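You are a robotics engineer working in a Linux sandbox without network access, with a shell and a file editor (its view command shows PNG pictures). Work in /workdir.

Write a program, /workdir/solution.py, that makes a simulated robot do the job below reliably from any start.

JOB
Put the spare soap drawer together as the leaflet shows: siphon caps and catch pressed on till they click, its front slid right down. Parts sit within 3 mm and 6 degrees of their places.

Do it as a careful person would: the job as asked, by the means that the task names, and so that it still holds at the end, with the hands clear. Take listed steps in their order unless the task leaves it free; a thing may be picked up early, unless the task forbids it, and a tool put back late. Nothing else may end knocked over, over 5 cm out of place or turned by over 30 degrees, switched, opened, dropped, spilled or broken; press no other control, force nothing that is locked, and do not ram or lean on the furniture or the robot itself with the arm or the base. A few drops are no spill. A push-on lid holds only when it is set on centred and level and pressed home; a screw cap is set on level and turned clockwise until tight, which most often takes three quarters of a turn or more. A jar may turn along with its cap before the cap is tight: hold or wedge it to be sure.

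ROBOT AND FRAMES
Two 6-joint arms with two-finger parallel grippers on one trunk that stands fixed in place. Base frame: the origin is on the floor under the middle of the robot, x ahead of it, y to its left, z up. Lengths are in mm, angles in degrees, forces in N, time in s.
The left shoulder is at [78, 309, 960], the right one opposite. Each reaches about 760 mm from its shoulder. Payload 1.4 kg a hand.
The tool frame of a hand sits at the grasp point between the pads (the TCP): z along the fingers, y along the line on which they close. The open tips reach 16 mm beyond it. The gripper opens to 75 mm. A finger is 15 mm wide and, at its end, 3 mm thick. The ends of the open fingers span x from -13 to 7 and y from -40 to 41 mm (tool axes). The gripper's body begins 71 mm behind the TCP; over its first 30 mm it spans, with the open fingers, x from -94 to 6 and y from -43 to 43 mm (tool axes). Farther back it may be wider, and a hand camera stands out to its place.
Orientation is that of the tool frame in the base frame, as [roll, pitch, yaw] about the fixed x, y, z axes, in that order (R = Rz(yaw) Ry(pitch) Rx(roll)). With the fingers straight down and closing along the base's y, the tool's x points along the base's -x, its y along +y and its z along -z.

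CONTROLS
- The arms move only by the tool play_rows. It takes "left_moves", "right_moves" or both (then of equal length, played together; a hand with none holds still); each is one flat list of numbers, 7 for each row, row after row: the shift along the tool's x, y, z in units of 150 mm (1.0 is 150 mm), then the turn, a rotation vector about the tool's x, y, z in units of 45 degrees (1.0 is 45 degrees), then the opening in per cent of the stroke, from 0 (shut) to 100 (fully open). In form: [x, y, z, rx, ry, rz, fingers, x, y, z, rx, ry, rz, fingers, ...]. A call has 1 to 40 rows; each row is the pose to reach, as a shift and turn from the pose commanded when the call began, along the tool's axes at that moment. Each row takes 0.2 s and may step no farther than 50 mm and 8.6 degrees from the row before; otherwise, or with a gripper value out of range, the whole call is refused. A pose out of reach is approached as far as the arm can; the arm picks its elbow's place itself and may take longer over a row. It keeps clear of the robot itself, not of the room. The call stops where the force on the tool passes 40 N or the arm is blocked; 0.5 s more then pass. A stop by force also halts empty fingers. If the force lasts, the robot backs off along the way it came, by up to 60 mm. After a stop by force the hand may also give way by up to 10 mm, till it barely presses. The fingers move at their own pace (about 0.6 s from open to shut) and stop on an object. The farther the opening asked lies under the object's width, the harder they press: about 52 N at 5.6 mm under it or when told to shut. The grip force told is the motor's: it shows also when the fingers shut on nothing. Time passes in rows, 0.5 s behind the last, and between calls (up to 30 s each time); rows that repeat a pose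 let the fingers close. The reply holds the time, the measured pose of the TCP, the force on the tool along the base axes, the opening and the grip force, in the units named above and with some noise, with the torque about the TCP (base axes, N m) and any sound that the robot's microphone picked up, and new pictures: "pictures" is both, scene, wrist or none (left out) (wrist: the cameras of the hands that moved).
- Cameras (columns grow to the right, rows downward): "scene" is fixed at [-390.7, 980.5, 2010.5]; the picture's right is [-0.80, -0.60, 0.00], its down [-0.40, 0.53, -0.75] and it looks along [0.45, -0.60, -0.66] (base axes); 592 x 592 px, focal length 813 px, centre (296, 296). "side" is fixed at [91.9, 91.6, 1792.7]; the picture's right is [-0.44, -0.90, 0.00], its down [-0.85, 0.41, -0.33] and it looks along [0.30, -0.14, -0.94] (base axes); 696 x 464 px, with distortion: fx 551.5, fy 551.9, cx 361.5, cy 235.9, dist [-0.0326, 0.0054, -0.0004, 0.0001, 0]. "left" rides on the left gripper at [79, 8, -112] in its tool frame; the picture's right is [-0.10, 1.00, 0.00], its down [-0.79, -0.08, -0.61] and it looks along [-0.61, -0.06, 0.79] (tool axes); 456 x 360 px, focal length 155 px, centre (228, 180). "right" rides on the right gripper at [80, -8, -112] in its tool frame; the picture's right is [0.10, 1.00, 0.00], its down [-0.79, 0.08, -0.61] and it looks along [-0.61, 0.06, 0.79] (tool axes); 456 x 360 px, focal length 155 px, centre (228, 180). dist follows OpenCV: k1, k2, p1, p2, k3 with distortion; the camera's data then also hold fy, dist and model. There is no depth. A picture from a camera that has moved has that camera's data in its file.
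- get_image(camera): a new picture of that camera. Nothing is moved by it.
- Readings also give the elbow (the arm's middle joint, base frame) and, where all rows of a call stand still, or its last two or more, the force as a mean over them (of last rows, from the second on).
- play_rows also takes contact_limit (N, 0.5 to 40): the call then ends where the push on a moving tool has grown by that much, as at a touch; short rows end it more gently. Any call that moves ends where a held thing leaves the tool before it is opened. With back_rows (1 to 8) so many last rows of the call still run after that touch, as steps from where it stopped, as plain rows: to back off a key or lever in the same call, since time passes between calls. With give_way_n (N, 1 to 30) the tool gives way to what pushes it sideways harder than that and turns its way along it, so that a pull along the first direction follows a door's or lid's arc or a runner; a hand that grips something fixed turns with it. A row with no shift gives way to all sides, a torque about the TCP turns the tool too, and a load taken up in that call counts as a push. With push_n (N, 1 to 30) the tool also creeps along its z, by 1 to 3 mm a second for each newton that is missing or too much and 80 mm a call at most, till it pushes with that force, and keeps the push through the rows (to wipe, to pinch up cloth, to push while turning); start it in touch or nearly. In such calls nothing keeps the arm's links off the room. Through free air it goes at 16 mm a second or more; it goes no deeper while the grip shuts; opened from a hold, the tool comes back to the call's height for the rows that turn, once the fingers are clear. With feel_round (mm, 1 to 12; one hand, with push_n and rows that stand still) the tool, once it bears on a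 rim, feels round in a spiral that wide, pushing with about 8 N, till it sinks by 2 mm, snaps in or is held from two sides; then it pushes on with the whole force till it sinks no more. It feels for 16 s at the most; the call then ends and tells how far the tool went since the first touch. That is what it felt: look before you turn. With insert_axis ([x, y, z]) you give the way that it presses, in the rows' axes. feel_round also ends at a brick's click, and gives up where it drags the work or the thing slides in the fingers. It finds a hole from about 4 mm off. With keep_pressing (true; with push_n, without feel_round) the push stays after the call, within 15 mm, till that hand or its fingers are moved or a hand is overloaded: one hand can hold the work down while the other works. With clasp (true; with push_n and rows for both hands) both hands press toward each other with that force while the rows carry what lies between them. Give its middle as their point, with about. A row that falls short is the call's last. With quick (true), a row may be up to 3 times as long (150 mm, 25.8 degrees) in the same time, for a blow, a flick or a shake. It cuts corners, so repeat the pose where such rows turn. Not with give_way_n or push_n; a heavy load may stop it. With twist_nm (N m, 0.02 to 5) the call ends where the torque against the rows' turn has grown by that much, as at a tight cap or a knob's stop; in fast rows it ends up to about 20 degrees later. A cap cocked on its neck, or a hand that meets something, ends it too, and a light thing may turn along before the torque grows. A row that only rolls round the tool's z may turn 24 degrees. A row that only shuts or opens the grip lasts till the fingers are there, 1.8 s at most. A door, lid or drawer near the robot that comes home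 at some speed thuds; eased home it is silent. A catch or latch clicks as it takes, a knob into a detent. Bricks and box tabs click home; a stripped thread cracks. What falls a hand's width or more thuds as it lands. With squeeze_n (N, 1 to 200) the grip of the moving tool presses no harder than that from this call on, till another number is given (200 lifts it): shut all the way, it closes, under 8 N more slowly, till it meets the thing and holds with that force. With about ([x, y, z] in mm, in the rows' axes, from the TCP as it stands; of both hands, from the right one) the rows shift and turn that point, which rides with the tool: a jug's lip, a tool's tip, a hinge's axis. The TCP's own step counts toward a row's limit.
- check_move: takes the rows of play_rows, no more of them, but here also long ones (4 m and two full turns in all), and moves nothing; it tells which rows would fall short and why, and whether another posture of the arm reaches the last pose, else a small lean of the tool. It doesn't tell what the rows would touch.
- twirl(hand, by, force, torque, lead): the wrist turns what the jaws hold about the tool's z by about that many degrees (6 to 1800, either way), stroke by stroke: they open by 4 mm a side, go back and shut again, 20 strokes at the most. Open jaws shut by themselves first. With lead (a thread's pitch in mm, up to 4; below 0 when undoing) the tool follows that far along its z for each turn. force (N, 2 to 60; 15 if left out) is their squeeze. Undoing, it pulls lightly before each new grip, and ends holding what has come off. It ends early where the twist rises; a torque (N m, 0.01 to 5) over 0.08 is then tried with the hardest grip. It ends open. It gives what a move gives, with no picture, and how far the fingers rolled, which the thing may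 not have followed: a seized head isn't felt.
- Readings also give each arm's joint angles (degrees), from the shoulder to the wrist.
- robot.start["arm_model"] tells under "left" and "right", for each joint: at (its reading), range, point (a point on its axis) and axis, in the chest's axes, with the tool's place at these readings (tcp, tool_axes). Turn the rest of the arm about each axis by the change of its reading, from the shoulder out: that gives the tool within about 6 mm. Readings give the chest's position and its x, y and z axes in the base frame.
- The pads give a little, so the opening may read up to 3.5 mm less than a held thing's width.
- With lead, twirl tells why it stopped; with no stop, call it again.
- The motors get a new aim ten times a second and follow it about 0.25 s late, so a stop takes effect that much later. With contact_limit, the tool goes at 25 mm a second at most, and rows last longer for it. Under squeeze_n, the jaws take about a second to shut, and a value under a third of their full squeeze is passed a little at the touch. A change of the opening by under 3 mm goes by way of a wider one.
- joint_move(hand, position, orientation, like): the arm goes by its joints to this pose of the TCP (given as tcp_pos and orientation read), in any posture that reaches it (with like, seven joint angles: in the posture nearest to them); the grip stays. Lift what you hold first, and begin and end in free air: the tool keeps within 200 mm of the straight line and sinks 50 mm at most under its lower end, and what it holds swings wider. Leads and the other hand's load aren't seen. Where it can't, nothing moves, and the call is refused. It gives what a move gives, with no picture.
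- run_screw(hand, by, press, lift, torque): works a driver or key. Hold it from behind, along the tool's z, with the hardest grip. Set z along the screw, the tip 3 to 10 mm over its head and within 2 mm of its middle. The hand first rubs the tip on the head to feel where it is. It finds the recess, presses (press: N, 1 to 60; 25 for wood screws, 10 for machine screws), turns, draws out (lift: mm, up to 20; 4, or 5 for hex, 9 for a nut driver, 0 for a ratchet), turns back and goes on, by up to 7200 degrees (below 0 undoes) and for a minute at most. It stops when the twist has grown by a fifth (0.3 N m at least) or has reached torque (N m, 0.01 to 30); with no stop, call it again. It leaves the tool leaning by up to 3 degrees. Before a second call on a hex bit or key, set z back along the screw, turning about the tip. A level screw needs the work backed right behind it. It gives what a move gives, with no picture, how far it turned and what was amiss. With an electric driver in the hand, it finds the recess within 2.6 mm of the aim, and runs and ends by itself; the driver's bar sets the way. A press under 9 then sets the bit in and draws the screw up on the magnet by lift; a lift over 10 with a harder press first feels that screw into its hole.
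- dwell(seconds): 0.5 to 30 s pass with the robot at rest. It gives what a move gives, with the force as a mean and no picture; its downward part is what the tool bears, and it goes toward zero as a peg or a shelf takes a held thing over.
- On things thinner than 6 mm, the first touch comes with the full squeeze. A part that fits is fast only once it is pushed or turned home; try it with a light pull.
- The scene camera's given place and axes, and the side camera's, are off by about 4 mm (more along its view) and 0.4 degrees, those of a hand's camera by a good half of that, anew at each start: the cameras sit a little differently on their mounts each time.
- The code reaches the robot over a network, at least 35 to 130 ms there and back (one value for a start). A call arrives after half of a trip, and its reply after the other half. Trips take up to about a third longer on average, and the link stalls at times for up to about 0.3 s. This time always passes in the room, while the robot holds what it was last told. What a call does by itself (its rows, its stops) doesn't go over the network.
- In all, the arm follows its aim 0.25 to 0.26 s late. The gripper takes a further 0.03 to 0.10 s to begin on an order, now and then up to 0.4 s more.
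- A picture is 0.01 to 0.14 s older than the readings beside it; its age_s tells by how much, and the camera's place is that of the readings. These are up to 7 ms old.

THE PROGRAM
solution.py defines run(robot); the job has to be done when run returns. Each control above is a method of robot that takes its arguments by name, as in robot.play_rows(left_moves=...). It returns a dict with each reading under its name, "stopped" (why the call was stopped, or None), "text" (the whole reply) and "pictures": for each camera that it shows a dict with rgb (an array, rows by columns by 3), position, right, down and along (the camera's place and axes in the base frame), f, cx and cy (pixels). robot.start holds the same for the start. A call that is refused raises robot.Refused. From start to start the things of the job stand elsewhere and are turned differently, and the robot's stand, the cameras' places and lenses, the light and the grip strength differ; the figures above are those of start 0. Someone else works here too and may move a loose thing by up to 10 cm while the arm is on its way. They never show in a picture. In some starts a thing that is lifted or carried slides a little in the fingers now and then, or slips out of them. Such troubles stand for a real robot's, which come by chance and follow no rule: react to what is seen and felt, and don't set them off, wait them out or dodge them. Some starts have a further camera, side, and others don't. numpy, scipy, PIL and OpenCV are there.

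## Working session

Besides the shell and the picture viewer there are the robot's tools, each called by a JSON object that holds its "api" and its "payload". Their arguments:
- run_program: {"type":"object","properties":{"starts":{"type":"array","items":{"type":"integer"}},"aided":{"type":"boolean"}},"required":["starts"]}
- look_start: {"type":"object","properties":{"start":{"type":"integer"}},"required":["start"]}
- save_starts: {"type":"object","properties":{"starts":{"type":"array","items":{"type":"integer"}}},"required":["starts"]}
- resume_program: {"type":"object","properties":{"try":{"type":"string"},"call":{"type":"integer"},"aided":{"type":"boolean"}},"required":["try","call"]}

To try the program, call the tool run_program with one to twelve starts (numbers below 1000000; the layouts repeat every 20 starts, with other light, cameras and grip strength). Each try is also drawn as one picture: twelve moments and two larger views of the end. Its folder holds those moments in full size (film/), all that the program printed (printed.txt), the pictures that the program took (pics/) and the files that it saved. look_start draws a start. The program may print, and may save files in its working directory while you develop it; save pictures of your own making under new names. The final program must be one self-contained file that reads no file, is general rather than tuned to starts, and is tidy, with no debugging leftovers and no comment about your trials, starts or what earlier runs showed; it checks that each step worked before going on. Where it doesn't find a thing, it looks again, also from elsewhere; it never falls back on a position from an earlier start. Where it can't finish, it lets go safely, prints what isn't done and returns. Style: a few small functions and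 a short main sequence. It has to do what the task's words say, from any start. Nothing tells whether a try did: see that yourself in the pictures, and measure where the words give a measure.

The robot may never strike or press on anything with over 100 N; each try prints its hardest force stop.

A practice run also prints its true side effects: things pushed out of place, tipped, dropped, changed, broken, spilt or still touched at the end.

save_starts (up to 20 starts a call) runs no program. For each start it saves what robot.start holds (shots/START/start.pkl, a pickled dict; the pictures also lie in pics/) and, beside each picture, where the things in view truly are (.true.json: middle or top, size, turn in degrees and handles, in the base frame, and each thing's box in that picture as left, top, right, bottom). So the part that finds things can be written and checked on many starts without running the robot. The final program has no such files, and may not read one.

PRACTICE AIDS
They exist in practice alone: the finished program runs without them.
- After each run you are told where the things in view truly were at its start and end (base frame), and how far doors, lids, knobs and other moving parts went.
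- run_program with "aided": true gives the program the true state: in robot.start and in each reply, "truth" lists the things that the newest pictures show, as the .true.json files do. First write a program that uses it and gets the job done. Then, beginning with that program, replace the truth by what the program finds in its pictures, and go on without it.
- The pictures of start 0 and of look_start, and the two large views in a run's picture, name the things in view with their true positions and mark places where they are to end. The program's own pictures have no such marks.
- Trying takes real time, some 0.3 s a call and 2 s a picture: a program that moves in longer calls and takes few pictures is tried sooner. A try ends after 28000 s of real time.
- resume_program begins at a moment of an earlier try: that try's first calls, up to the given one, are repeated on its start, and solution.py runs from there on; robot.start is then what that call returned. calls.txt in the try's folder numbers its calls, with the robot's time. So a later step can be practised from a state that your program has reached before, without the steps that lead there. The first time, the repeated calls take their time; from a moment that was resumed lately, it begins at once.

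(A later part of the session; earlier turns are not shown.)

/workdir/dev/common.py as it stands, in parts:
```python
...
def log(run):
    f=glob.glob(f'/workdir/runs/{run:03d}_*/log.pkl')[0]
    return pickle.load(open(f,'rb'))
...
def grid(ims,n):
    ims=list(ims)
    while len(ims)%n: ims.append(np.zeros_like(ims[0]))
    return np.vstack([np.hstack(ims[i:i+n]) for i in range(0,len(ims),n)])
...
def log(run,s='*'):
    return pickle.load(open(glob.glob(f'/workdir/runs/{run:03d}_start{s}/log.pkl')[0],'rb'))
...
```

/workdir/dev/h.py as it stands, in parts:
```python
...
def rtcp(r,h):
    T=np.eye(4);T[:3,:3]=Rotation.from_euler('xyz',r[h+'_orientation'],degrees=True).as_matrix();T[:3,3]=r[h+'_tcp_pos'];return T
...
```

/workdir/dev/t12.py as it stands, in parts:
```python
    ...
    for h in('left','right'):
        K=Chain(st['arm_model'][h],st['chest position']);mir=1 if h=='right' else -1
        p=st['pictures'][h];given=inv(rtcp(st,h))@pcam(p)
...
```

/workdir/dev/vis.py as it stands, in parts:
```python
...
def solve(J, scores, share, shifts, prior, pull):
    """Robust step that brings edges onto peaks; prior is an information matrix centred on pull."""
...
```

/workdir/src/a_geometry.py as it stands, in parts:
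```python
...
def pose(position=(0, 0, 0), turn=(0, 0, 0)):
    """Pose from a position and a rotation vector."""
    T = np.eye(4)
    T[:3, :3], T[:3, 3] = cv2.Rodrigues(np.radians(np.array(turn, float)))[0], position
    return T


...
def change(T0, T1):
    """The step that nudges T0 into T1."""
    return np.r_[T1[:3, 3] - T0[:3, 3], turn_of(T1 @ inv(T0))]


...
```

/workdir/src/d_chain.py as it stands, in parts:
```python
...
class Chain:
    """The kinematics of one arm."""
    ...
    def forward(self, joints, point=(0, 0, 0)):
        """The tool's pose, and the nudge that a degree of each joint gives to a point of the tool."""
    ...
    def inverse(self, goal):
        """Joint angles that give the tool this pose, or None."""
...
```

```bash
cd /workdir/dev; cat e5.py; python - <<'E'
from h import *
L=log(8,12)
st=L[0][1]
for e in L[1:]:
    r=e[1]
    if 'right_tcp_pos' in r:
        k={a:b for a,b in e[2].items() if 'moves' not in a}
        last=np.array(e[2].get('right_moves',[0]*7))[-7:]
        print(e[0],r['t'],np.array(r['right_tcp_pos']),np.array(r['right_orientation']),np.array(r['right_contact_force']),np.array(r['right_joint angles'])[[0,1,3,4,5,6]],(last[:3]*150).round(1),k,r['stopped'])
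E
```

```text
def run(robot):
    np.set_printoptions(suppress=True,linewidth=200,precision=1)
    b=Bot(robot);h='right';rec=[]
    def step(d,n,tag,**k):
        M=b.tcp(h);rows=[]
        for i in range(1,n+1):
            D=inv(M)@nudged(M,d*i/n);rows+=list(D[:3,3]/150)+list(turn_of(D)/45)+[30]
        r=b.call('play_rows',tag,right_moves=[float(x) for x in rows],**k)
    try:
        b.goto('left',down([300,420,960]),tag='park')
        for G in (down([420,30,870],40,-22),down([380,-150,870],0)):
            for name,dz,n,gain in (('a',4,4,1),('b',4,1,1),('c',2,2,.7),('d',4,8,.7),('e',0,2,1),('f',0,6,.6)):
                for trial in range(2):
                    b.goto(h,P((10,10,70))@G);b.goto(h,P((0,0,40))@G)
                    out=[]
                    for i in range(10):
                        e=change(b.tcp(h),G);d=e*gain;d[2]=-dz if dz else 0
                        step(d,n,name);out.append(change(G,b.tcp(h)))
                    rec.append((name,np.array(out)))
        b.goto(h,down([300,-420,960]),tag='park');b.goto(h,down([330,-110,960],85,-20),grip=60)
        for yaw,pitch,p in((0,0,(350,110,950)),(-45,0,(350,130,950)),(0,-25,(350,110,950)),(40,0,(340,110,900)),(0,0,(330,90,880))):
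            b.goto('left',down(p,yaw,pitch),grip=30);b.goto('left',down(p,yaw,pitch))
            r=b.call('get_image',camera='right');print(r.keys())
    finally:
        LOG.append(('rec',{},rec));dump()
park 1.2 [319.6 -91.4 960. ] [ 179.9   -0.3 -179.9] [1.3 0.1 0.5] [34.4 21.5 83.5 75.2 89.8 34.3] [0 0 0] {} None
play_rows 3.2 [429.2  37.8 943.4] [-179.9   22.  -140.3] [-4.5 -5.1 -1.4] [42.6 43.3 53.5 61.3 91.2  2.7] [-110.7  131.2   19.6] {} None
play_rows 4.1 [421.7  31.5 899.9] [-179.8   21.3 -140.3] [5.9 4.5 0.4] [42.7 40.9 67.3 50.5 91.2  2.8] [23.7 -0.1 26.5] {} None
a 5.5 [420.3  29.3 896.9] [-179.8   21.6 -139.7] [2.5 2.  0.1] [42.6 40.  69.7 48.7 91.1  2.1] [ 3.6 -0.1  2.9] {} None
a 6.8 [419.   30.6 894.8] [ 179.7   22.3 -139.9] [ 2.4  1.7 -0.1] [42.6 39.3 71.5 46.9 90.6  2.3] [1.3 0.7 3.8] {} None
a 8.2 [419.7  30.3 892.3] [ 179.7   22.4 -140. ] [0.1 0.6 0.2] [42.6 39.3 72.  46.3 90.6  2.3] [ 1.2 -1.1  3.8] {} None
a 9.6 [419.6  29.9 892.1] [-180.    22.4 -139.9] [-1.1 -1.6  0. ] [42.6 39.3 72.  46.4 91.   2.3] [ 1.5 -0.4  3.7] {} None
a 10.9 [420.1  29.  891.3] [-180.    22.2 -139.9] [-1.4 -0.6  0.2] [42.6 39.5 72.  46.4 90.9  2.3] [ 1.2 -0.2  3.8] {} None
a 12.3 [420.2  30.3 889.2] [-180.    22.2 -139.9] [-1.2 -1.   0.5] [42.6 39.7 72.  46.1 91.   2.3] [1.  0.8 3.9] {} None
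a 13.6 [420.4  30.9 885.5] [ 179.9   22.  -140.2] [-0.7 -0.1  0.8] [42.7 40.2 72.  45.8 91.   2.6] [ 1.8 -0.1  3.6] {} None
a 15.0 [421.1  30.8 882.4] [ 179.9   22.3 -140.2] [0.7 0.4 1.2] [42.6 40.2 72.8 44.8 91.   2.6] [ 2.3 -0.4  3.4] {} None
a 16.3 [419.7  30.2 876. ] [-180.    21.9 -139.9] [-0.2 -1.6 -0.2] [42.7 40.5 73.6 44.  91.   2.4] [2.8 0.1 3.2] {} None
a 17.7 [420.9  30.2 873.6] [ 180.    21.9 -140. ] [-0.2  0.1  1.4] [42.6 40.7 73.9 43.5 91.   2.4] [ 1.4 -0.3  3.7] {} None
play_rows 19.4 [429.   38.2 935.9] [-179.8   22.1 -139.9] [-3.1 -2.1 -0.8] [42.7 42.9 55.9 59.1 91.2  2.4] [-37.1   1.7 -56.7] {} None
play_rows 20.1 [419.4  29.4 896.9] [-179.7   19.9 -139.9] [-0.4 -0.7 -1.7] [42.7 41.7 66.4 51.9 91.1  2.4] [21.  -0.4 19.4] {} None
a 21.5 [420.3  30.2 897.2] [-179.9   22.3 -140. ] [2.8 2.1 0.5] [42.7 39.4 70.6 47.7 91.1  2.5] [0.6 0.1 4. ] {} None
a 22.8 [420.4  30.5 894.6] [-179.9   22.5 -140. ] [2.5 1.8 1. ] [42.7 39.4 71.3 46.8 91.1  2.5] [1.8 0.  3.6] {} None
a 24.2 [419.9  31.  893.3] [ 179.8   22.4 -140.1] [0.9 1.8 0.7] [42.6 39.4 71.6 46.6 90.8  2.5] [ 2.1 -0.1  3.5] {} None
a 25.5 [419.5  29.9 891.6] [ 179.9   22.2 -140.1] [ 0.4  1.  -0.2] [42.6 39.4 71.9 46.5 90.9  2.5] [ 2.  -0.8  3.5] {} None
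a 26.9 [420.3  30.2 891.5] [ 179.9   22.4 -140.1] [-0.6  0.8  1.4] [42.6 39.5 71.9 46.2 90.9  2.5] [ 1.1 -0.3  3.9] {} None
a 28.2 [420.5  30.6 890.4] [ 180.    22.4 -139.8] [-0.9  0.4  1.4] [42.6 39.6 71.9 46.1 90.9  2.2] [1.9 0.  3.6] {} None
a 29.6 [419.3  29.6 883.8] [ 180.    21.9 -139.8] [-0.3  0.5  0.2] [42.7 40.  72.7 45.4 90.9  2.3] [ 2.2 -0.1  3.4] {} None
a 31.0 [420.5  30.8 882.5] [ 180.    22.2 -139.8] [ 0.2 -0.3  1. ] [42.7 40.1 72.9 44.8 91.   2.3] [ 0.8 -0.1  4. ] {} None
a 32.3 [420.   29.8 878.8] [-180.    21.9 -140.1] [ 0.7 -0.3  1.4] [42.6 40.3 73.3 44.5 91.   2.5] [ 2.3 -0.3  3.4] {} None
a 33.7 [420.   30.8 875.7] [-180.    22.  -140.1] [-0.5 -0.8  0.7] [42.7 40.6 73.5 43.9 91.   2.6] [1.4 0.2 3.8] {} None
play_rows 34.8 [430.3  38.9 935. ] [ 179.9   22.  -140.1] [-2.9 -3.4 -0.9] [42.6 43.5 55.1 59.4 90.9  2.5] [-36.7   0.6 -54.5] {} None
play_rows 35.6 [418.7  29.6 898. ] [-180.    20.3 -140. ] [4.1 4.5 0.7] [42.7 41.1 67.3 51.3 90.9  2.5] [22.  -0.3 18.1] {} None
b 36.9 [419.6  30.6 896.1] [ 180.    22.1 -140. ] [ 3.7  2.4 -0.3] [42.7 39.6 70.5 47.7 91.   2.5] [ 0.2 -0.5  4.2] {} None
b 37.6 [419.3  29.4 892.4] [-180.    22.1 -140.1] [3.2 3.7 1.5] [42.6 39.5 71.5 46.9 91.   2.5] [ 1.6 -0.7  3.7] {} None
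b 38.4 [421.   31.1 891.9] [-180.    22.6 -140.1] [1.9 2.  0.5] [42.6 39.6 71.7 46.2 91.   2.5] [0.7 0.  4.1] {} None
b 39.1 [420.9  30.2 891.5] [-180.    22.4 -139.9] [-0.1  0.   1.6] [42.6 39.6 71.7 46.3 91.   2.3] [ 2.9 -0.2  3.1] {} None
b 39.9 [420.   28.7 888.7] [ 180.    22.1 -140. ] [2.2 2.  0.9] [42.5 39.5 72.4 46.  91.   2.3] [2.3 0.4 3.4] {} None
b 40.6 [419.2  30.1 887.1] [-179.9   22.2 -139.8] [-1.7 -1.6  0.3] [42.7 39.6 72.6 45.5 91.   2.3] [0.7 1.  4. ] {} None
b 41.4 [420.2  29.6 883.5] [ 180.    22.  -140.3] [-2.2 -1.8  0.5] [42.6 40.  72.7 45.3 91.   2.6] [ 1.  -0.6  3.9] {} None
b 42.1 [420.7  31.  879.6] [-180.    22.  -140.1] [-0.8 -1.1  0.5] [42.7 40.6 72.7 44.8 91.   2.6] [1.4 0.4 3.7] {} None
b 42.9 [419.9  29.9 875.5] [-179.9   21.9 -139.8] [1.9 1.2 2.3] [42.6 40.5 73.7 43.8 91.   2.3] [ 2.6 -0.3  3.3] {} None
b 43.6 [420.   30.2 873.4] [-179.9   22.1 -139.8] [ 0.1  0.5 -0.3] [42.6 40.5 74.2 43.2 91.   2.3] [1.4 0.  3.8] {} None
play_rows 44.8 [429.5  38.4 935.9] [ 179.9   22.  -139.9] [-2.8 -3.5 -1.4] [42.5 43.1 55.5 59.3 90.8  2.2] [-38.    0.9 -56.5] {} None
play_rows 45.5 [420.1  31.2 898.3] [ 179.9   20.3 -140.3] [4.4 4.2 0.2] [42.7 41.6 66.3 51.7 90.9  2.7] [21.5 -0.3 19.3] {} None
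b 46.8 [420.3  30.3 897.8] [ 179.9   22.3 -140.2] [2.1 2.4 1.1] [42.6 39.5 70.4 47.9 90.9  2.5] [ 2.2 -0.9  3.5] {} None
b 47.6 [420.1  29.  894.4] [ 179.9   22.2 -140.2] [3.4 3.6 0.8] [42.5 39.4 71.3 47.1 90.9  2.5] [ 1.9 -0.   3.5] {} None
b 48.3 [419.4  30.9 893.6] [-180.    22.4 -139.7] [1.3 1.  0.7] [42.7 39.4 71.5 46.7 91.   2.3] [1.  0.8 3.9] {} None
b 49.1 [420.8  29.4 892.6] [-180.    22.4 -140. ] [1.2 2.6 0.5] [42.5 39.4 71.7 46.5 90.9  2.3] [ 1.6 -1.1  3.7] {} None
b 49.8 [420.1  30.  892.4] [-180.    22.3 -139.9] [-0.5 -0.8  0.1] [42.6 39.5 71.7 46.5 90.9  2.3] [1.7 1.  3.6] {} None
b 50.6 [421.3  31.2 890.9] [ 180.    22.6 -139.9] [-2.2 -1.7  1.1] [42.6 39.6 71.8 46.  91.   2.3] [1.6 0.1 3.7] {} None
b 51.3 [419.1  30.6 884.3] [-179.9   21.7 -140. ] [2.8 2.7 0.7] [42.8 40.4 71.8 46.2 91.1  2.6] [ 3.2 -0.1  3. ] {} None
b 52.1 [419.4  28.9 880.7] [ 180.    21.5 -140.2] [1.1 1.4 0.6] [42.6 40.4 72.7 45.5 91.   2.6] [ 1.2 -1.   3.8] {} None
b 52.9 [420.1  30.6 874.8] [-180.    22.1 -139.9] [1.6 2.1 0.5] [42.7 40.5 74.  43.5 91.   2.4] [0.4 0.5 4.1] {} None
b 53.6 [420.5  30.4 873.7] [-180.    22.2 -140. ] [0.2 0.  0.9] [42.7 40.5 74.2 43.2 91.   2.4] [ 1.9 -0.4  3.5] {} None
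play_rows 54.8 [429.2  38.2 935.7] [-180.    22.1 -139.9] [-4.3 -4.4 -1.8] [42.6 42.9 56.  59.  91.   2.3] [-37.5   1.2 -56.3] {} None
play_rows 55.5 [419.4  30.3 898.9] [-179.9   20.5 -139.8] [6.  5.1 0.5] [42.7 41.2 66.8 51.5 91.   2.4] [21.1 -0.3 19.2] {} None
c 56.5 [419.8  29.9 900.3] [-179.8   21.5 -139.9] [3.1 3.4 0.3] [42.7 40.  68.7 49.7 91.1  2.4] [ 0.5 -0.4  1.9] {} None
c 57.5 [420.4  29.  897.7] [-180.    21.6 -140.3] [-1.  -1.3 -0.1] [42.5 40.  69.4 49.1 91.1  2.6] [ 0.6 -0.   1.9] {} None
c 58.5 [419.8  30.4 895.6] [-180.    22.2 -140.2] [3.9 2.6 1.1] [42.7 39.6 70.7 47.6 91.1  2.7] [0.5 0.7 1.9] {} None
c 59.5 [419.9  29.7 894.3] [ 180.    22.2 -140. ] [2.8 2.7 0.9] [42.6 39.4 71.2 47.1 91.   2.4] [ 0.8 -0.3  1.8] {} None
c 60.4 [419.3  29.6 894.4] [-179.9   22.  -140. ] [-2.3 -2.6 -1.3] [42.7 39.5 71.1 47.4 91.1  2.5] [0.6 0.1 1.9] {} None
c 61.5 [420.6  29.3 895. ] [-180.    22.2 -140.1] [ 1.1  1.7 -0.1] [42.6 39.5 71.1 47.3 91.   2.4] [ 0.2 -0.1  2.1] {} None
c 62.5 [420.6  31.  894.9] [ 180.    22.5 -140. ] [-1.1 -0.6  0.4] [42.7 39.5 71.1 47.  91.1  2.5] [0.8 0.6 1.8] {} None
c 63.5 [420.3  31.2 892.9] [-179.9   22.5 -139.7] [-3.5 -3.5 -1.4] [42.8 39.5 71.5 46.5 91.1  2.3] [ 1.5 -0.3  1.6] {} None
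c 64.4 [420.5  30.5 892.7] [ 179.9   22.4 -140. ] [-2.5 -1.6  0.5] [42.6 39.5 71.4 46.7 90.9  2.4] [ 1.4 -0.5  1.6] {} None
c 65.4 [420.5  30.6 892.5] [-180.    22.4 -139.9] [-1.5 -1.2 -0.1] [42.6 39.6 71.5 46.6 91.   2.4] [ 1.2 -0.   1.7] {} None
play_rows 66.3 [430.6  41.4 938.5] [-180.    21.7 -139.8] [-5.7 -5.  -2.6] [42.7 44.7 52.1 61.5 90.9  2.4] [-30.4   1.1 -38.8] {} None
play_rows 67.3 [420.3  28.9 902.8] [ 179.9   21.1 -140.3] [4.8 4.  1.5] [42.5 40.3 67.6 51.  90.9  2.6] [24.9 -1.9 20.8] {} None
c 68.2 [419.3  28.9 901.1] [ 179.8   21.3 -140.3] [ 2.3  2.3 -0.5] [42.5 40.  68.6 50.1 90.9  2.6] [0.4 0.7 2. ] {} None
c 69.2 [419.6  28.9 898.3] [ 180.    21.7 -140.3] [1.7 1.6 0.5] [42.6 39.7 69.8 48.9 91.   2.6] [-0.1  0.3  2.2] {} None
c 70.2 [420.1  29.8 895.5] [ 180.    22.1 -139.9] [1.8 2.3 0.2] [42.6 39.6 70.7 47.6 91.   2.4] [0.1 0.4 2.1] {} None
c 71.1 [419.8  29.9 893.9] [ 180.    22.1 -139.9] [ 2.   2.3 -0.5] [42.7 39.6 71.1 47.3 91.   2.4] [0.7 0.2 1.9] {} None
c 72.1 [419.5  30.2 891.2] [ 180.    22.1 -139.9] [2.6 2.2 0.9] [42.7 39.6 71.7 46.6 91.   2.4] [ 0.6 -0.   1.9] {} None
c 73.0 [419.8  30.2 890.9] [ 180.    22.1 -139.9] [-2.3 -2.5 -1.2] [42.7 39.6 71.6 46.6 91.   2.4] [ 0.6 -0.3  1.9] {} None
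c 74.0 [420.2  30.  891.2] [-180.    22.2 -140. ] [0.2 0.2 0.2] [42.6 39.6 71.6 46.6 91.   2.4] [ 0.7 -0.2  1.9] {} None
c 74.9 [420.8  30.4 891. ] [-180.    22.4 -140. ] [1.2 1.  0.2] [42.6 39.6 71.8 46.2 91.   2.4] [0.9 0.1 1.8] {} None
c 75.9 [421.1  30.3 890.9] [-180.    22.5 -140. ] [2.5 2.  1.5] [42.6 39.6 71.9 46.1 91.   2.4] [1.3 0.1 1.6] {} None
c 76.8 [419.1  29.8 889.6] [-179.9   22.  -139.9] [-0.7 -0.7  0.2] [42.7 39.6 72.  46.4 91.1  2.4] [1.4 0.3 1.6] {} None
play_rows 77.8 [430.   40.  940.8] [-179.9   22.3 -139.8] [-5.6 -4.6 -2.5] [42.7 43.4 53.9 60.4 91.   2.4] [-32.7   0.7 -41.1] {} None
play_rows 78.7 [419.   29.4 899.3] [-179.9   20.2 -139.9] [ 1.9  0.4 -0.5] [42.7 41.3 66.7 51.9 91.   2.4] [24.7 -1.1 23.2] {} None
d 80.9 [419.9  30.  897.2] [ 179.9   21.8 -140.3] [1.7 1.2 0.4] [42.6 39.8 69.9 48.5 91.   2.7] [ 0.6 -0.1  4. ] {} None
d 83.1 [420.9  30.7 895.3] [ 179.9   22.2 -140.3] [1.9 2.3 0.4] [42.6 39.8 70.4 47.6 91.   2.7] [ 1.4 -0.1  3.7] {} None
d 85.2 [420.4  30.5 891.4] [ 180.    22.2 -140. ] [2.1 1.2 0.6] [42.6 39.7 71.4 46.6 91.   2.5] [2.2 0.  3.4] {} None
d 87.4 [419.4  29.4 887.2] [ 180.    22.1 -140.1] [2.5 2.  0.2] [42.6 39.7 72.4 45.8 91.   2.5] [ 1.9 -0.1  3.5] {} None
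d 89.6 [420.5  30.  885. ] [-180.    22.4 -140.1] [1.2 1.6 0.5] [42.6 39.7 73.  44.9 91.   2.5] [1.  0.1 3.9] {} None
d 91.7 [419.7  30.6 884. ] [ 180.    22.4 -140. ] [0.2 1.4 1. ] [42.7 39.7 73.2 44.7 91.   2.5] [1.8 0.2 3.6] {} None
d 93.9 [421.4  31.2 883.6] [-180.    22.8 -140. ] [-0.9 -1.2  0.4] [42.6 39.8 73.3 44.2 91.   2.5] [ 1.6 -0.5  3.7] {} None
d 96.0 [420.   30.4 880.2] [-179.9   22.2 -140. ] [ 0.  -0.6  0.4] [42.7 40.1 73.4 44.4 91.1  2.5] [ 2.7 -0.   3.2] {} None
d 98.2 [419.4  29.7 876.6] [-179.9   22.  -140. ] [ 0.2 -0.3  0. ] [42.7 40.2 74.  43.8 91.1  2.5] [ 1.7 -0.2  3.6] {} None
d 100.4 [420.5  30.8 873.4] [ 179.8   22.1 -139.9] [2.3 2.6 0.5] [42.6 40.6 74.1 43.2 90.8  2.3] [ 1.1 -0.1  3.9] {} None
play_rows 101.6 [429.4  39.5 936.8] [ 179.8   21.8 -139.8] [-5.6 -4.8 -2.7] [42.6 43.7 54.2 60.3 90.7  2.3] [-37.3   1.1 -56.7] {} None
play_rows 102.4 [420.5  29.  898.6] [-179.7   20.2 -139.9] [4.7 4.  0.6] [42.6 41.5 66.5 51.9 91.1  2.4] [22.3 -1.3 19.9] {} None
d 104.5 [419.7  29.4 896.9] [ 180.    21.5 -140.2] [2.5 2.8 1.3] [42.6 40.  69.6 49.  91.   2.5] [1.2 0.8 3.8] {} None
d 106.7 [419.6  29.7 895.5] [ 179.9   22.2 -140.1] [2.1 1.8 0.3] [42.6 39.4 71.1 47.4 91.   2.6] [1.1 0.2 3.9] {} None
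d 108.9 [421.2  30.6 893.7] [ 179.9   22.6 -140.2] [1.6 2.1 0.7] [42.6 39.4 71.6 46.5 91.   2.6] [ 1.2 -0.   3.8] {} None
d 111.0 [419.3  29.6 889.6] [-180.    22.3 -140.1] [2.1 0.8 0.7] [42.7 39.3 72.5 45.9 91.   2.6] [2.4 0.2 3.3] {} None
d 113.2 [420.4  30.3 889.3] [-180.    22.6 -139.9] [0.5 0.2 0.6] [42.6 39.4 72.6 45.5 91.   2.4] [ 1.  -0.1  3.9] {} None
d 115.3 [419.4  30.6 886.6] [-179.9   22.2 -139.9] [-0.4 -0.1  0.6] [42.7 39.7 72.5 45.5 91.1  2.4] [1.9 0.  3.6] {} None
d 117.5 [421.   31.1 885. ] [-179.9   22.5 -139.9] [ 1.2 -0.2  1.7] [42.7 39.9 72.6 45.  91.1  2.4] [ 1.5 -0.6  3.7] {} None
d 119.7 [419.8  29.7 878.8] [-179.9   21.8 -139.9] [-1.6 -1.3 -0.3] [42.7 40.3 73.2 44.7 91.1  2.4] [ 2.5 -0.1  3.3] {} None
d 121.8 [420.2  30.4 877.3] [-179.9   21.9 -139.9] [0.8 2.3 1.3] [42.7 40.5 73.3 44.3 91.1  2.4] [1.3 0.1 3.8] {} None
d 124.0 [419.9  30.1 871.9] [ 179.8   21.9 -140. ] [0.5 0.3 1. ] [42.6 40.7 74.3 43.1 90.8  2.4] [ 1.8 -0.1  3.6] {} None
play_rows 125.1 [429.8  38.  937.6] [ 179.7   22.3 -140.3] [-5.8 -5.  -1.6] [42.5 42.8 55.7 59.2 90.8  2.5] [-38.5   1.3 -57.9] {} None
play_rows 126.1 [420.   29.7 902.4] [-179.8   20.6 -140. ] [5.1 4.4 1. ] [42.7 40.9 66.6 51.8 91.1  2.5] [22.2 -0.  20.7] {} None
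e 127.5 [419.3  29.8 901.1] [-179.9   21.8 -140. ] [2.7 2.7 0. ] [42.7 39.5 69.5 49.2 91.2  2.6] [-0.2  0.2  0.1] {} None
e 128.5 [419.3  29.9 901.1] [-179.9   21.8 -140. ] [ 1.5  0.8 -0.6] [42.7 39.5 69.5 49.2 91.2  2.6] [-0.6 -0.3  0.2] {} None
e 129.4 [420.8  31.2 901.4] [-179.9   22.5 -139.8] [1.4 2.4 0.4] [42.7 39.3 69.9 48.3 91.   2.3] [-0.6 -0.4  0.2] {} None
e 130.4 [420.2  29.8 901. ] [-180.    22.1 -139.9] [-1.2 -0.2 -0.8] [42.6 39.4 69.8 48.7 91.   2.3] [ 1.3 -0.4 -0.5] {} None
e 131.4 [420.1  29.9 901.1] [-180.    22.1 -139.9] [-0.8  0.1 -1. ] [42.6 39.4 69.8 48.7 91.   2.3] [ 0.   0.3 -0. ] {} None
e 132.3 [420.2  29.9 901.2] [-180.    22.2 -139.9] [ 0.5 -0.4 -0.9] [42.6 39.4 69.8 48.7 91.   2.3] [ 0.   0.1 -0. ] {} None
e 133.3 [419.7  30.4 905. ] [ 179.9   22.  -140.2] [-2.2 -1.6 -0.6] [42.7 39.4 68.7 49.9 91.   2.7] [ 0.1  0.2 -0. ] {} None
e 134.2 [419.9  30.3 905.2] [ 179.9   22.  -140.3] [-1.6 -1.5 -0.7] [42.7 39.4 68.7 49.9 91.   2.7] [ 0.  -0.5 -0. ] {} None
e 135.2 [419.9  30.3 905.2] [ 179.9   22.  -140.3] [-1.2 -1.4 -0.7] [42.7 39.4 68.7 49.9 91.   2.7] [ 0.1 -0.3 -0. ] {} None
e 136.2 [420.1  29.8 905.8] [-180.    22.  -139.9] [-2.1 -0.8 -1.2] [42.6 39.4 68.6 50.  90.9  2.3] [ 0.1 -0.3 -0. ] {} None
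play_rows 137.1 [429.9  40.  945.3] [-179.9   22.8 -139.6] [-0.1 -1.1  0.2] [42.8 42.8 54.1 60.4 91.   2.2] [-25.9   1.4 -26.4] {} None
< truncated lines 136-209 >
... 22.2] [-0.4 -3.3  4. ] {} None
b 232.7 [ 380.8 -150.4  898. ] [ 179.9    0.1 -179.9] [2.1 1.8 1.5] [22.3 28.7 87.2 63.9 90.  22.2] [-0.1  0.6  4. ] {} None
b 233.5 [ 380.4 -150.6  894.5] [ 179.8    0.2 -179.9] [1.7 0.5 1. ] [22.3 28.7 88.  63.  89.9 22.2] [0.8 0.4 4. ] {} None
b 234.2 [ 380.7 -150.5  893.3] [179.9   0.4 179.7] [ 2.1  1.2 -0.1] [22.3 28.7 88.3 62.6 90.1 22.6] [0.4 0.6 4. ] {} None
b 235.0 [ 380.  -150.3  890.7] [ 180.     0.2 -179.8] [-1.5 -0.7 -0.5] [22.4 29.  88.5 62.4 90.1 22.2] [0.7 0.5 4. ] {} None
b 235.7 [ 381.1 -148.9  889.1] [ 179.9    0.5 -179.9] [ 0.1 -0.5  0.3] [22.5 29.1 88.7 61.7 90.1 22.5] [0.  0.3 4. ] {} None
b 236.5 [ 379.7 -150.6  884.1] [-179.9   -0.1 -180. ] [-0.1  1.5  1.1] [22.3 29.5 89.3 61.3 90.1 22.4] [ 1.1 -1.1  4. ] {} None
b 237.2 [ 380.4 -150.3  880.8] [-179.9    0.  -180. ] [-1.  -0.1  0.5] [22.3 29.8 89.6 60.6 90.1 22.3] [-0.3  0.6  4. ] {} None
b 238.0 [ 380.2 -150.6  876.7] [-179.9    0.  -180. ] [1.6 1.4 0.8] [22.3 30.  90.3 59.8 90.1 22.3] [0.4 0.3 4. ] {} None
b 238.7 [ 379.9 -150.7  872.9] [180.    0.1 180. ] [0.9 1.1 1.6] [22.3 30.1 91.  58.8 90.1 22.3] [0.2 0.6 4. ] {} None
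play_rows 239.9 [ 389.  -142.1  936.7] [-179.9   -0.2  179.7] [-4.1 -2.7 -1. ] [22.9 30.4 75.7 74.  90.  23.2] [-10.2  10.7 -67.1] {} None
play_rows 240.6 [ 379.2 -148.2  901.5] [-179.7   -1.3 -179.8] [4.3 2.  0.5] [22.6 29.9 84.9 66.5 89.8 22.4] [ 8.9 -7.9 26.7] {} None
c 241.6 [ 380.3 -148.3  902.9] [ 179.9   -0.4 -179.7] [3.3 0.9 1.3] [22.5 29.1 85.6 65.6 89.8 22.2] [-0.6 -1.3  2. ] {} None
c 242.6 [ 379.7 -148.9  900.3] [ 179.9    0.  -180. ] [2.  1.  0.6] [22.5 28.6 86.8 64.5 89.9 22.5] [ 0.2 -1.2  2. ] {} None
c 243.5 [ 380.  -150.1  899.9] [179.8   0.  179.8] [2.5 0.5 0.5] [22.3 28.6 87.  64.3 89.8 22.5] [-0.2 -0.8  2. ] {} None
c 244.7 [ 381.  -150.   898.4] [179.8   0.4 179.9] [4.4 1.3 0. ] [22.3 28.5 87.3 63.8 89.9 22.4] [0.  0.1 2. ] {} None
c 245.6 [ 379.9 -150.1  897.1] [ 180.     0.2 -180. ] [0.8 0.8 0.3] [22.4 28.5 87.6 63.6 90.1 22.4] [ 0.7 -0.   2. ] {} None
c 246.6 [ 379.4 -150.1  896.1] [ 180.     0.2 -180. ] [ 0.6 -0.3 -0.1] [22.5 28.6 87.9 63.4 90.1 22.4] [-0.1  0.1  2. ] {} None
c 247.5 [ 380.3 -150.3  896.1] [179.9   0.3 179.9] [1.3 1.4 0.7] [22.3 28.6 87.9 63.2 90.1 22.4] [-0.4  0.1  2. ] {} None
c 248.5 [ 380.2 -149.6  895.2] [-180.     0.4 -180. ] [-1.3 -0.5  0.1] [22.5 28.7 87.8 63.1 90.1 22.5] [0.2 0.2 2. ] {} None
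c 249.4 [ 381.  -149.6  895.1] [ 179.9    0.5 -180. ] [0.1 0.1 0.4] [22.4 28.7 87.9 63.  90.1 22.5] [ 0.2 -0.3  2. ] {} None
c 250.4 [ 380.4 -150.   891.6] [-179.9    0.   180. ] [-0.7  0.1  0.6] [22.4 29.3 87.9 62.9 90.1 22.4] [ 0.7 -0.3  2. ] {} None
play_rows 251.9 [ 387.9 -143.2  936.9] [-179.8   -0.4 -179.9] [-1.5 -1.3 -0.9] [22.9 30.4 75.8 74.2 90.  22.8] [ -9.6   9.9 -48.4] {} None
play_rows 252.6 [ 380.6 -147.5  904.8] [-179.6   -0.8  179.9] [4.8 1.3 0.3] [22.7 29.7 84.3 66.9 90.1 22.8] [ 7.7 -6.7 27. ] {} None
c 254.1 [ 380.9 -147.9  903.9] [-180.    -0.2  179.9] [2.9 0.3 0.2] [22.6 29.1 85.3 65.8 89.9 22.7] [ 0.4 -1.7  2. ] {} None
c 255.0 [ 379.8 -149.2  902.6] [-179.9   -0.3  179.9] [ 1.8  0.5 -0.2] [22.5 28.9 85.9 65.5 89.9 22.5] [ 0.6 -1.5  2. ] {} None
c 256.0 [ 380.2 -150.1  900.2] [179.9   0.1 179.9] [2.8 1.3 0.8] [22.3 28.5 87.  64.3 89.9 22.4] [-0.2 -0.6  2. ] {} None
c 256.9 [ 380.6 -150.   899.8] [179.8   0.2 179.9] [ 2.6  1.1 -0.2] [22.3 28.5 87.1 64.1 89.9 22.4] [0.1 0.1 2. ] {} None
c 257.9 [ 379.7 -150.6  898.7] [ 179.9    0.1 -179.6] [-0.8  0.9  0.4] [22.4 28.6 87.3 64.1 89.9 22. ] [ 0.4 -0.   2. ] {} None
c 258.9 [ 380.2 -150.8  898.6] [-179.9    0.3 -179.9] [ 0.2  1.2 -0.1] [22.4 28.5 87.3 63.9 90.2 22.3] [-0.2  0.4  2. ] {} None
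c 259.8 [ 380.8 -150.1  898.2] [ 179.9    0.4 -179.9] [0.8 0.3 2. ] [22.4 28.6 87.3 63.7 90.1 22.3] [0.1 0.6 2. ] {} None
c 260.8 [ 380.2 -149.9  896.1] [179.9   0.4 180. ] [0.8 0.4 1.2] [22.4 28.5 87.8 63.2 90.1 22.4] [0.6 0.1 2. ] {} None
c 261.7 [ 379.9 -149.9  895.6] [-180.     0.3 -179.9] [-0.9  0.   0.2] [22.4 28.6 87.8 63.3 90.1 22.3] [ 0.2 -0.1  2. ] {} None
c 262.7 [ 380.3 -150.2  893.1] [-179.9    0.   179.8] [-1.9 -1.3  0.3] [22.3 29.1 87.8 63.2 90.1 22.5] [-0.1 -0.1  2. ] {} None
play_rows 264.1 [ 389.8 -142.4  937.6] [ 179.9    0.  -179.9] [-2.7 -0.9 -0.8] [22.8 30.4 75.6 74.  89.9 22.8] [ -9.7  10.2 -46.9] {} None
play_rows 265.1 [ 380.7 -147.6  904.9] [-179.6   -1.2  179.9] [3.7 0.6 0.9] [22.6 30.  83.9 67.4 89.9 22.7] [ 9.8 -7.6 27.6] {} None
d 267.3 [ 379.6 -148.9  902.5] [-179.9   -0.5  179.8] [2.8 1.5 0.6] [22.5 29.  85.8 65.7 89.9 22.7] [ 0.4 -1.7  4. ] {} None
d 269.4 [ 379.7 -148.9  899.4] [179.9   0.  179.8] [2.  1.5 0.1] [22.5 28.7 87.  64.3 89.9 22.7] [-0.3 -0.8  4. ] {} None
d 271.6 [ 379.8 -150.   895.3] [ 179.8    0.2 -179.7] [ 2.1  1.1 -0.6] [22.4 28.6 88.  63.1 89.9 22.1] [-0.2 -0.8  4. ] {} None
d 273.8 [ 379.6 -150.6  893. ] [ 179.8    0.3 -179.9] [-0.5 -0.7  0.7] [22.3 28.6 88.5 62.5 89.9 22.2] [-0.1 -0.   4. ] {} None
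d 275.9 [ 381.5 -149.3  892.6] [ 179.6    0.7 -179.9] [0.5 0.7 1.8] [22.4 28.6 88.5 62.  89.9 22.2] [-0.3  0.4  4. ] {} None
d 278.1 [ 380.9 -149.9  889.3] [179.9   0.6 180. ] [-0.4 -0.2  0.9] [22.4 28.8 89.  61.6 90.1 22.4] [ 1.1 -0.5  4. ] {} None
d 280.2 [ 379.  -150.1  884.5] [-179.9    0.  -179.9] [ 1.3  0.9 -0.2] [22.4 29.4 89.4 61.3 90.  22.4] [ 0.7 -0.1  4. ] {} None
d 282.4 [ 379.1 -150.8  881.7] [-179.9   -0.1 -180. ] [ 0.1 -0.5  0.7] [22.4 29.5 89.9 60.7 90.1 22.4] [-0.7  0.1  4. ] {} None
d 284.5 [ 381.3 -149.6  878.1] [-180.     0.2  180. ] [ 0.1 -0.2  1.6] [22.4 30.  89.9 59.9 90.1 22.4] [-0.6  0.6  4. ] {} None
d 286.7 [ 380.1 -149.9  874.5] [-180.     0.1 -179.9] [-0.4 -0.8  1.1] [22.4 30.  90.8 59.1 90.  22.4] [ 0.9 -0.3  4. ] {} None
play_rows 287.8 [ 389.4 -142.7  935.2] [-179.8   -0.6  179.9] [-4.6 -2.4 -1.1] [22.8 30.9 75.5 74.2 89.9 22.9] [-10.    9.9 -65.5] {} None
play_rows 288.6 [ 379.6 -147.1  903.8] [-179.5   -1.   179.9] [4.2 0.9 0.4] [22.8 29.7 84.5 66.9 90.  22.9] [ 9.1 -7.2 25.3] {} None
d 290.7 [ 380.3 -149.   903.4] [-180.     0.   179.7] [1.5 1.2 0. ] [22.5 28.7 86.  65.3 90.  22.8] [-0.4 -2.   4. ] {} None
d 292.9 [ 379.8 -149.8  899.6] [-180.     0.   179.8] [4.3 3.  0.8] [22.4 28.6 87.  64.4 90.  22.7] [ 0.2 -0.7  4. ] {} None
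d 295.1 [ 381.5 -150.5  897.7] [ 179.8    0.4 -179.7] [0.2 0.6 0.4] [22.3 28.7 87.3 63.6 89.9 22. ] [-0.1 -0.1  4. ] {} None
d 297.2 [ 380.5 -150.   894.6] [179.8   0.4 180. ] [0.4 0.3 0.3] [22.4 28.7 88.  62.9 90.  22.3] [1.1 0.3 4. ] {} None
d 299.4 [ 379.1 -150.   892. ] [ 179.9    0.2 -179.9] [-1.  -0.6  0.1] [22.4 28.7 88.7 62.4 90.  22.3] [ 0.4 -0.   4. ] {} None
d 301.6 [ 381.  -149.7  890.3] [ 179.8    0.6 -180. ] [-1.4 -0.4  0.6] [22.4 28.8 88.7 61.8 90.  22.4] [-0.6 -0.   4. ] {} None
d 303.7 [ 380.  -150.1  884.5] [-180.    -0.2  180. ] [-2.  -0.4  0.1] [22.4 29.7 89.  61.5 89.9 22.3] [ 0.7 -0.2  4. ] {} None
d 305.9 [ 379.9 -149.2  881.8] [-180.    -0.2 -179.9] [-0.5 -0.4  1. ] [22.5 29.9 89.3 61.  89.9 22.4] [-0.   0.1  4. ] {} None
d 308.0 [ 379.9 -149.9  877. ] [ 180.     0.  -179.9] [-0.3 -0.3  0.5] [22.4 29.9 90.3 59.7 90.  22.4] [-0.1 -0.6  4. ] {} None
d 310.2 [ 380.6 -150.   874.9] [ 179.9    0.2 -180. ] [-0.3  0.6  0.9] [22.4 30.  90.7 59.1 90.  22.3] [-0.1 -0.1  4. ] {} None
play_rows 311.3 [ 386.8 -143.9  932.3] [-179.9   -0.5  179.6] [-2.2 -1.6 -0.1] [22.8 30.2 77.2 73.1 89.9 23.2] [ -9.6  10.1 -65. ] {} None
play_rows 312.1 [ 380.9 -147.8  909.9] [-179.6   -0.8  179.9] [4.1 2.  0.4] [22.6 29.6 83.4 68.  90.1 22.8] [ 6.6 -6.1 22.4] {} None
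e 313.2 [ 380.7 -149.6  908.5] [-180.     0.1 -179.8] [ 4.5  2.  -1.2] [22.4 28.3 85.3 66.2 90.  22.3] [ 0.9 -2.2  0. ] {} None
e 314.2 [ 380.5 -149.5  908.5] [ 179.9    0.1 -179.8] [ 1.8  0.5 -0.5] [22.5 28.3 85.4 66.2 90.  22.3] [ 0.7 -0.4 -0. ] {} None
e 315.2 [ 379.7 -149.8  908.8] [ 179.9    0.2 -179.8] [3.  2.5 0.2] [22.4 28.1 85.7 66.1 90.  22.3] [ 0.5 -0.5 -0. ] {} None
e 316.1 [ 379.8 -149.9  908.8] [179.9   0.1 180. ] [1.1 0.6 0.2] [22.4 28.1 85.6 66.1 90.  22.4] [-0.3 -0.2  0. ] {} None
e 317.1 [ 379.5 -150.3  910.4] [180.    0.  179.8] [-1.9 -0.2 -1.6] [22.4 28.2 85.2 66.7 90.  22.6] [-0.2 -0.1  0. ] {} None
e 318.0 [ 381.1 -150.   911.5] [-180.     0.3  179.9] [ 1.3  0.9 -0.1] [22.4 28.1 84.9 66.6 90.2 22.5] [-0.5  0.3  0. ] {} None
e 319.0 [ 380.8 -149.5  911.4] [-179.9    0.3  180. ] [-1.4  0.3  0.6] [22.5 28.1 84.9 66.6 90.2 22.5] [ 1.1 -0.  -0. ] {} None
e 319.9 [ 379.3 -150.5  912.1] [-179.8   -0.1 -180. ] [-2.1 -0.3 -0.4] [22.4 28.2 84.8 67.2 90.1 22.5] [ 0.8 -0.5 -0. ] {} None
e 320.9 [ 379.3 -150.5  912.1] [-179.8   -0.1 -180. ] [-1.4 -0.7  0.1] [22.4 28.2 84.8 67.2 90.1 22.5] [-0.7  0.5 -0. ] {} None
e 321.9 [ 379.6 -150.3  912.1] [179.8  -0.2 180. ] [0.  0.  0.4] [22.3 28.2 84.8 67.1 89.7 22.3] [-0.7  0.5 -0. ] {} None
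play_rows 322.8 [ 390.4 -141.5  941.3] [ 179.6    0.4 -179.8] [-4.2 -2.3 -2.1] [22.9 30.  75.2 74.2 89.8 22.7] [-10.3  10.4 -27.9] {} None
play_rows 323.8 [ 379.6 -147.4  905.1] [-179.7   -1.1 -180. ] [2.3 0.9 0.9] [22.7 29.6 84.4 67.  89.8 22.7] [10.6 -8.7 31.2] {} None
e 324.7 [ 380.2 -149.4  904.8] [-179.9   -0.2  180. ] [2.7 1.1 0.1] [22.5 28.8 85.6 65.9 90.  22.5] [-0.4 -2.6  0. ] {} None
e 325.7 [ 379.5 -150.3  905.1] [ 179.9    0.1 -180. ] [ 1.7  1.1 -0.2] [22.4 28.3 86.3 65.4 90.  22.3] [ 0.2 -0.6  0. ] {} None
e 326.6 [ 379.5 -150.3  905.1] [ 179.9    0.1 -180. ] [2.1 0.2 0.4] [22.4 28.3 86.3 65.4 90.  22.3] [-0.5  0.3  0. ] {} None
e 327.6 [ 379.5 -150.3  905.1] [ 179.9    0.1 -180. ] [ 1.  -0.2 -0.3] [22.4 28.3 86.2 65.4 90.  22.3] [-0.5  0.3  0. ] {} None
e 328.6 [ 379.8 -149.9  905.3] [-180.     0.1  179.9] [-2.5 -0.5 -0.4] [22.4 28.3 86.1 65.4 90.  22.5] [-0.5  0.3  0. ] {} None
e 329.5 [ 379.9 -149.8  905.4] [-180.     0.1  179.9] [-1.4 -0.2 -1.8] [22.4 28.3 86.1 65.4 90.  22.5] [-0.2 -0.1  0. ] {} None
e 330.5 [ 380.  -150.1  905.5] [-180.     0.1  179.9] [-0.9 -0.1 -0.5] [22.4 28.3 86.1 65.4 90.  22.5] [-0.1 -0.2  0. ] {} None
e 331.4 [ 380.1 -150.1  905.4] [-180.     0.2  179.9] [-0.1 -0.6 -0.9] [22.4 28.3 86.1 65.4 90.  22.5] [ 0.   0.1 -0. ] {} None
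e 332.4 [ 380.6 -149.9  908. ] [179.9   0.1 179.9] [-2.4  0.  -0.9] [22.4 28.3 85.5 66.1 90.  22.5] [ 0.1  0.1 -0. ] {} None
e 333.3 [ 380.5 -150.1  908. ] [ 179.9    0.1 -179.6] [-2.3 -0.3 -0.5] [22.4 28.3 85.5 66.1 90.  22. ] [ 0.6 -0.1 -0. ] {} None
play_rows 334.5 [ 391.9 -141.2  942.5] [-180.     0.3  180. ] [-3.5 -2.7 -1.8] [22.9 30.7 73.9 75.1 90.1 22.9] [ -9.6  10.1 -32. ] {} None
play_rows 335.4 [ 379.2 -148.3  903.8] [-179.6   -1.1  179.8] [3.8 2.1 0.5] [22.6 29.6 84.8 66.8 90.  22.8] [12.1 -8.8 32.4] {} None
f 337.2 [ 379.6 -149.   904.5] [-179.9   -0.3  179.9] [3.2 1.8 0.7] [22.5 28.8 85.7 65.9 90.  22.6] [-0.5 -1.  -0. ] {} None
f 338.9 [ 378.7 -149.5  904.6] [-179.9   -0.3  179.9] [ 1.2  1.  -0.3] [22.5 28.6 85.9 65.8 90.  22.6] [-0.2 -0.6 -0. ] {} None
f 340.7 [ 379.4 -150.5  904.6] [-179.9   -0.4  179.9] [ 0.8  1.1 -0.4] [22.3 28.7 85.9 65.9 90.  22.5] [-0.8 -0.3 -0. ] {} None
f 342.5 [ 380.2 -150.3  905. ] [-180.     0.  -179.7] [2.2 1.3 0. ] [22.4 28.5 86.  65.5 90.  22. ] [-0.4  0.3 -0. ] {} None
f 344.2 [ 380.3 -150.5  904.9] [ 180.     0.  -179.9] [1.4 0.3 0.1] [22.3 28.5 86.  65.6 90.  22.2] [0.1 0.2 0. ] {} None
f 346.0 [ 379.8 -149.7  904.8] [ 180.     0.  -179.9] [-0.7 -0.3 -0.1] [22.4 28.5 86.  65.6 90.  22.3] [0.2 0.3 0. ] {} None
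f 347.8 [ 380.1 -150.2  904.9] [ 180.     0.  -179.9] [2.2 0.8 0.2] [22.4 28.5 86.  65.5 90.  22.3] [-0.1 -0.2  0. ] {} None
f 349.5 [ 380.1 -150.2  905. ] [ 180.    0. -180.] [1.1 1.1 0. ] [22.4 28.5 86.  65.5 90.  22.3] [0.1 0.1 0. ] {} None
f 351.2 [ 379.9 -149.7  905. ] [ 180.     0.  -179.9] [ 1.9  0.9 -0.7] [22.4 28.5 86.  65.5 90.  22.4] [0.1 0.1 0. ] {} None
f 353.0 [ 380.1 -150.4  905.1] [ 180.    0. -180.] [1.4 2.2 0.6] [22.3 28.5 86.  65.5 90.  22.3] [-0.1 -0.2  0. ] {} None
play_rows 354.0 [ 390.1 -142.8  944.5] [179.5   1.1 179.7] [-4.8 -2.3 -2. ] [22.8 29.1 75.8 73.9 90.  23.1] [ -9.9  10.4 -34.9] {} None
play_rows 354.9 [ 380.6 -146.6  910. ] [-179.9   -0.1  179.9] [1.6 0.4 0.1] [22.8 28.8 84.3 67.  90.1 22.9] [10.7 -7.6 34.2] {} None
f 357.1 [ 379.5 -148.4  908.1] [-179.6   -0.4  179.9] [1.8 0.1 0.4] [22.7 28.8 84.8 66.9 90.2 22.8] [ 0.4 -2.   0. ] {} None
f 358.8 [ 380.5 -149.9  907.7] [-179.8   -0.3 -179.6] [ 1.4  1.6 -0.1] [22.4 28.8 84.8 66.7 90.1 22. ] [-0.3 -1.   0. ] {} None
f 360.6 [ 379.2 -150.3  905.6] [-179.8   -0.3 -179.9] [2.1 1.3 0.2] [22.5 28.6 85.7 66.1 90.1 22.4] [ 0.3 -0.1  0. ] {} None
f 362.3 [ 379.2 -150.4  905.6] [-179.8   -0.3 -179.9] [ 1.   1.2 -0.2] [22.5 28.6 85.7 66.1 90.1 22.4] [-0.5  0.2 -0. ] {} None
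f 364.1 [ 380.  -150.1  905.8] [-180.     0.1 -179.9] [ 2.5  1.  -0.5] [22.4 28.4 85.9 65.7 90.1 22.3] [-0.5  0.2 -0. ] {} None
f 365.9 [ 379.9 -149.9  905.8] [-180.     0.1 -179.9] [0.8 0.4 0.4] [22.5 28.4 85.9 65.7 90.1 22.3] [-0.   0.1  0. ] {} None
f 367.6 [ 379.9 -150.1  905.9] [-180.     0.   179.9] [-1.3  0.8  0.5] [22.4 28.4 85.9 65.7 90.  22.5] [-0.1 -0.1  0. ] {} None
f 369.4 [ 380.  -150.3  905.9] [-180.     0.   179.9] [2.3 0.7 0.1] [22.4 28.4 85.9 65.7 90.  22.4] [-0.1  0.1  0. ] {} None
f 371.1 [ 380.  -150.2  906. ] [-180.     0.   179.9] [-0.3 -0.2 -0.9] [22.4 28.4 85.9 65.7 90.  22.5] [0.  0.2 0. ] {} None
f 372.9 [ 379.9 -150.   906. ] [-180.     0.1  179.9] [ 0.9 -0.1 -1. ] [22.4 28.4 85.9 65.7 90.  22.5] [0.  0.1 0. ] {} None
park 375.4 [ 299.5 -420.2  958.2] [-180.    -0.3  179.9] [-0.2  0.9 -1.2] [-22.9   8.2 100.7  71.3  90.1 -22.8] [  79.3 -270.1  -54.1] {} None
play_rows 378.6 [ 329.1 -113.4  965.4] [-179.3   19.8  -95.1] [-2.6 -2.2 -2.5] [ 32.9   6.  100.9  60.   74.9 -50.1] [-29.9 310.3  -2. ] {} None
play_rows 381.3 [ 329.1 -113.1  965.6] [-179.2   19.9  -95.1] [-1.4 -1.3 -1.6] [ 32.9   6.  100.9  60.   75.  -50.1] [0 0 0] {} None
play_rows 382.1 [ 329.2 -113.1  965.6] [-179.2   19.9  -95.1] [-2.8 -0.6 -0.8] [ 32.9   6.  100.9  60.   75.  -50.1] [0 0 0] {} None
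play_rows 384.1 [ 329.2 -113.   965.7] [-179.2   19.9  -95.1] [-2.3 -0.3 -0.7] [ 32.9   6.  100.8  60.   74.9 -50.1] [0 0 0] {} None
play_rows 384.9 [ 329.3 -112.9  965.7] [-179.2   19.9  -95.1] [-0.9 -0.7 -0.3] [ 32.9   6.  100.8  60.   74.9 -50.1] [0 0 0] {} None
play_rows 387.1 [ 329.4 -112.9  965.8] [-179.2   19.9  -95.1] [-1.5 -1.  -0.5] [ 32.9   6.  100.8  60.   74.9 -50.1] [0 0 0] {} None
play_rows 387.9 [ 329.3 -113.   965.7] [-179.2   19.9  -95.1] [-1.6 -1.2 -0.6] [ 32.9   6.  100.8  60.   74.9 -50.1] [0 0 0] {} None
play_rows 389.9 [ 329.4 -112.9  965.8] [-179.2   19.9  -95.1] [-1.6 -0.4 -0.3] [ 33.    6.  100.8  60.   74.9 -50.1] [0 0 0] {} None
play_rows 390.7 [ 329.4 -112.9  965.8] [-179.2   19.9  -95. ] [-1.2 -1.3 -1. ] [ 33.    6.  100.8  60.   74.9 -50.1] [0 0 0] {} None
play_rows 392.5 [ 329.5 -112.8  965.9] [-179.2   19.9  -95. ] [-1.2 -0.4 -0.7] [ 33.    6.  100.7  60.   74.9 -50.1] [0 0 0] {} None
play_rows 393.2 [ 329.5 -112.8  965.9] [-179.2   20.   -95. ] [-1.2 -0.7 -0.4] [ 33.    6.  100.7  60.   74.9 -50.1] [0 0 0] {} None
```

```bash
cd /workdir/dev; cat > t16.py <<'E'
from h import *
import matplotlib; matplotlib.use('Agg'); import matplotlib.pyplot as plt
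L=log(8,12);st=L[0][1];K=Chain(st['arm_model']['right'],st['chest position'])
def ik(T):
    q=K.inverse(T);A,J=K.forward(q);return q+np.linalg.solve(J,change(A,T))
cmd=rtcp(st,'right');Q=[];C=[]
for e in L[1:]:
    r=e[1]
    if 'right_tcp_pos' in r and 'right_moves' in e[2]:
        last=np.array(e[2]['right_moves'])[-7:];cmd=cmd@pose(last[:3]*150,last[3:6]*45)
        Q.append(ik(rtcp(r,'right')));C.append(ik(cmd))
Q=np.array(Q);C=np.array(C);f,a=plt.subplots(6,1,figsize=(14,10))
for j in range(6):
    d=np.diff(Q[:,j],prepend=Q[0,j]);a[j].scatter(range(len(Q)),(C-Q)[:,j],c=np.where(d>.08,'r',np.where(d<-.08,'b','k')),s=8);a[j].grid()
plt.tight_layout();plt.savefig('/workdir/v/a.png',dpi=90)
E
python t16.py; python - <<'E'
from h import *
L=log(7,8)
for e in L[1:]:
    r=e[1]
    if 'right_tcp_pos' in r and len(e)>2:
        k={a:b for a,b in e[2].items() if 'moves' not in a}
        last=np.array(e[2].get('right_moves',[0]*7))[-7:]
        if k or r['right_tcp_pos'][2]<760: print(e[0],np.array(r['right_tcp_pos']),np.array(r['right_orientation']),np.array(r['right_contact_force']),(last[:3]*150).round(),k,str(r['stopped'])[:20])
E
```

```text
push [421.7  34.7 879.6] [-179.5   22.9 -140.1] [-0.3 -0.2  1. ] [0. 0. 0.] {'push_n': 8.0} None
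push [422.5  34.5 875.2] [ 179.6   22.5 -139.9] [-2.5 -1.5 -0.3] [ 0. -0.  0.] {'push_n': 8.0} None
push [428.6  37.7 878.2] [-179.8   22.1 -139.5] [-2.3 -3.2  0.5] [ 0.  0. -0.] {'push_n': 8.0} None
push [406.2  71.8 887.3] [-179.7   24.4  -94.4] [ 0.2 -0.7  1.5] [0. 0. 0.] {'push_n': 8.0} None
push [402.5  68.5 891.2] [-178.8   26.4  -93.2] [-0.9 -1.6  1.4] [-0.  0.  0.] {'push_n': 8.0} None
push [402.3  64.6 888.7] [-179.2   24.8  -94.1] [-2.1 -2.2 -0.1] [-0.  0.  0.] {'push_n': 8.0} None
push [ 382.9 -147.9  875.1] [-179.5    0.9  179.7] [0.6 0.  1. ] [0. 0. 0.] {'push_n': 8.0} None
push [ 376.4 -149.1  872.6] [ 179.6    0.3 -179.9] [0.8 0.3 0.5] [0. 0. 0.] {'push_n': 8.0} None
push [ 380.9 -151.9  868.5] [-178.8   -0.1  179.8] [1.4 0.8 0.6] [0. 0. 0.] {'push_n': 8.0} NoneTraceback (most recent call last):
  File "/workdir/dev/t16.py", line 2, in <module>
    import matplotlib; matplotlib.use('Agg'); import matplotlib.pyplot as plt
    ^^^^^^^^^^^^^^^^^
ModuleNotFoundError: No module named 'matplotlib'
```

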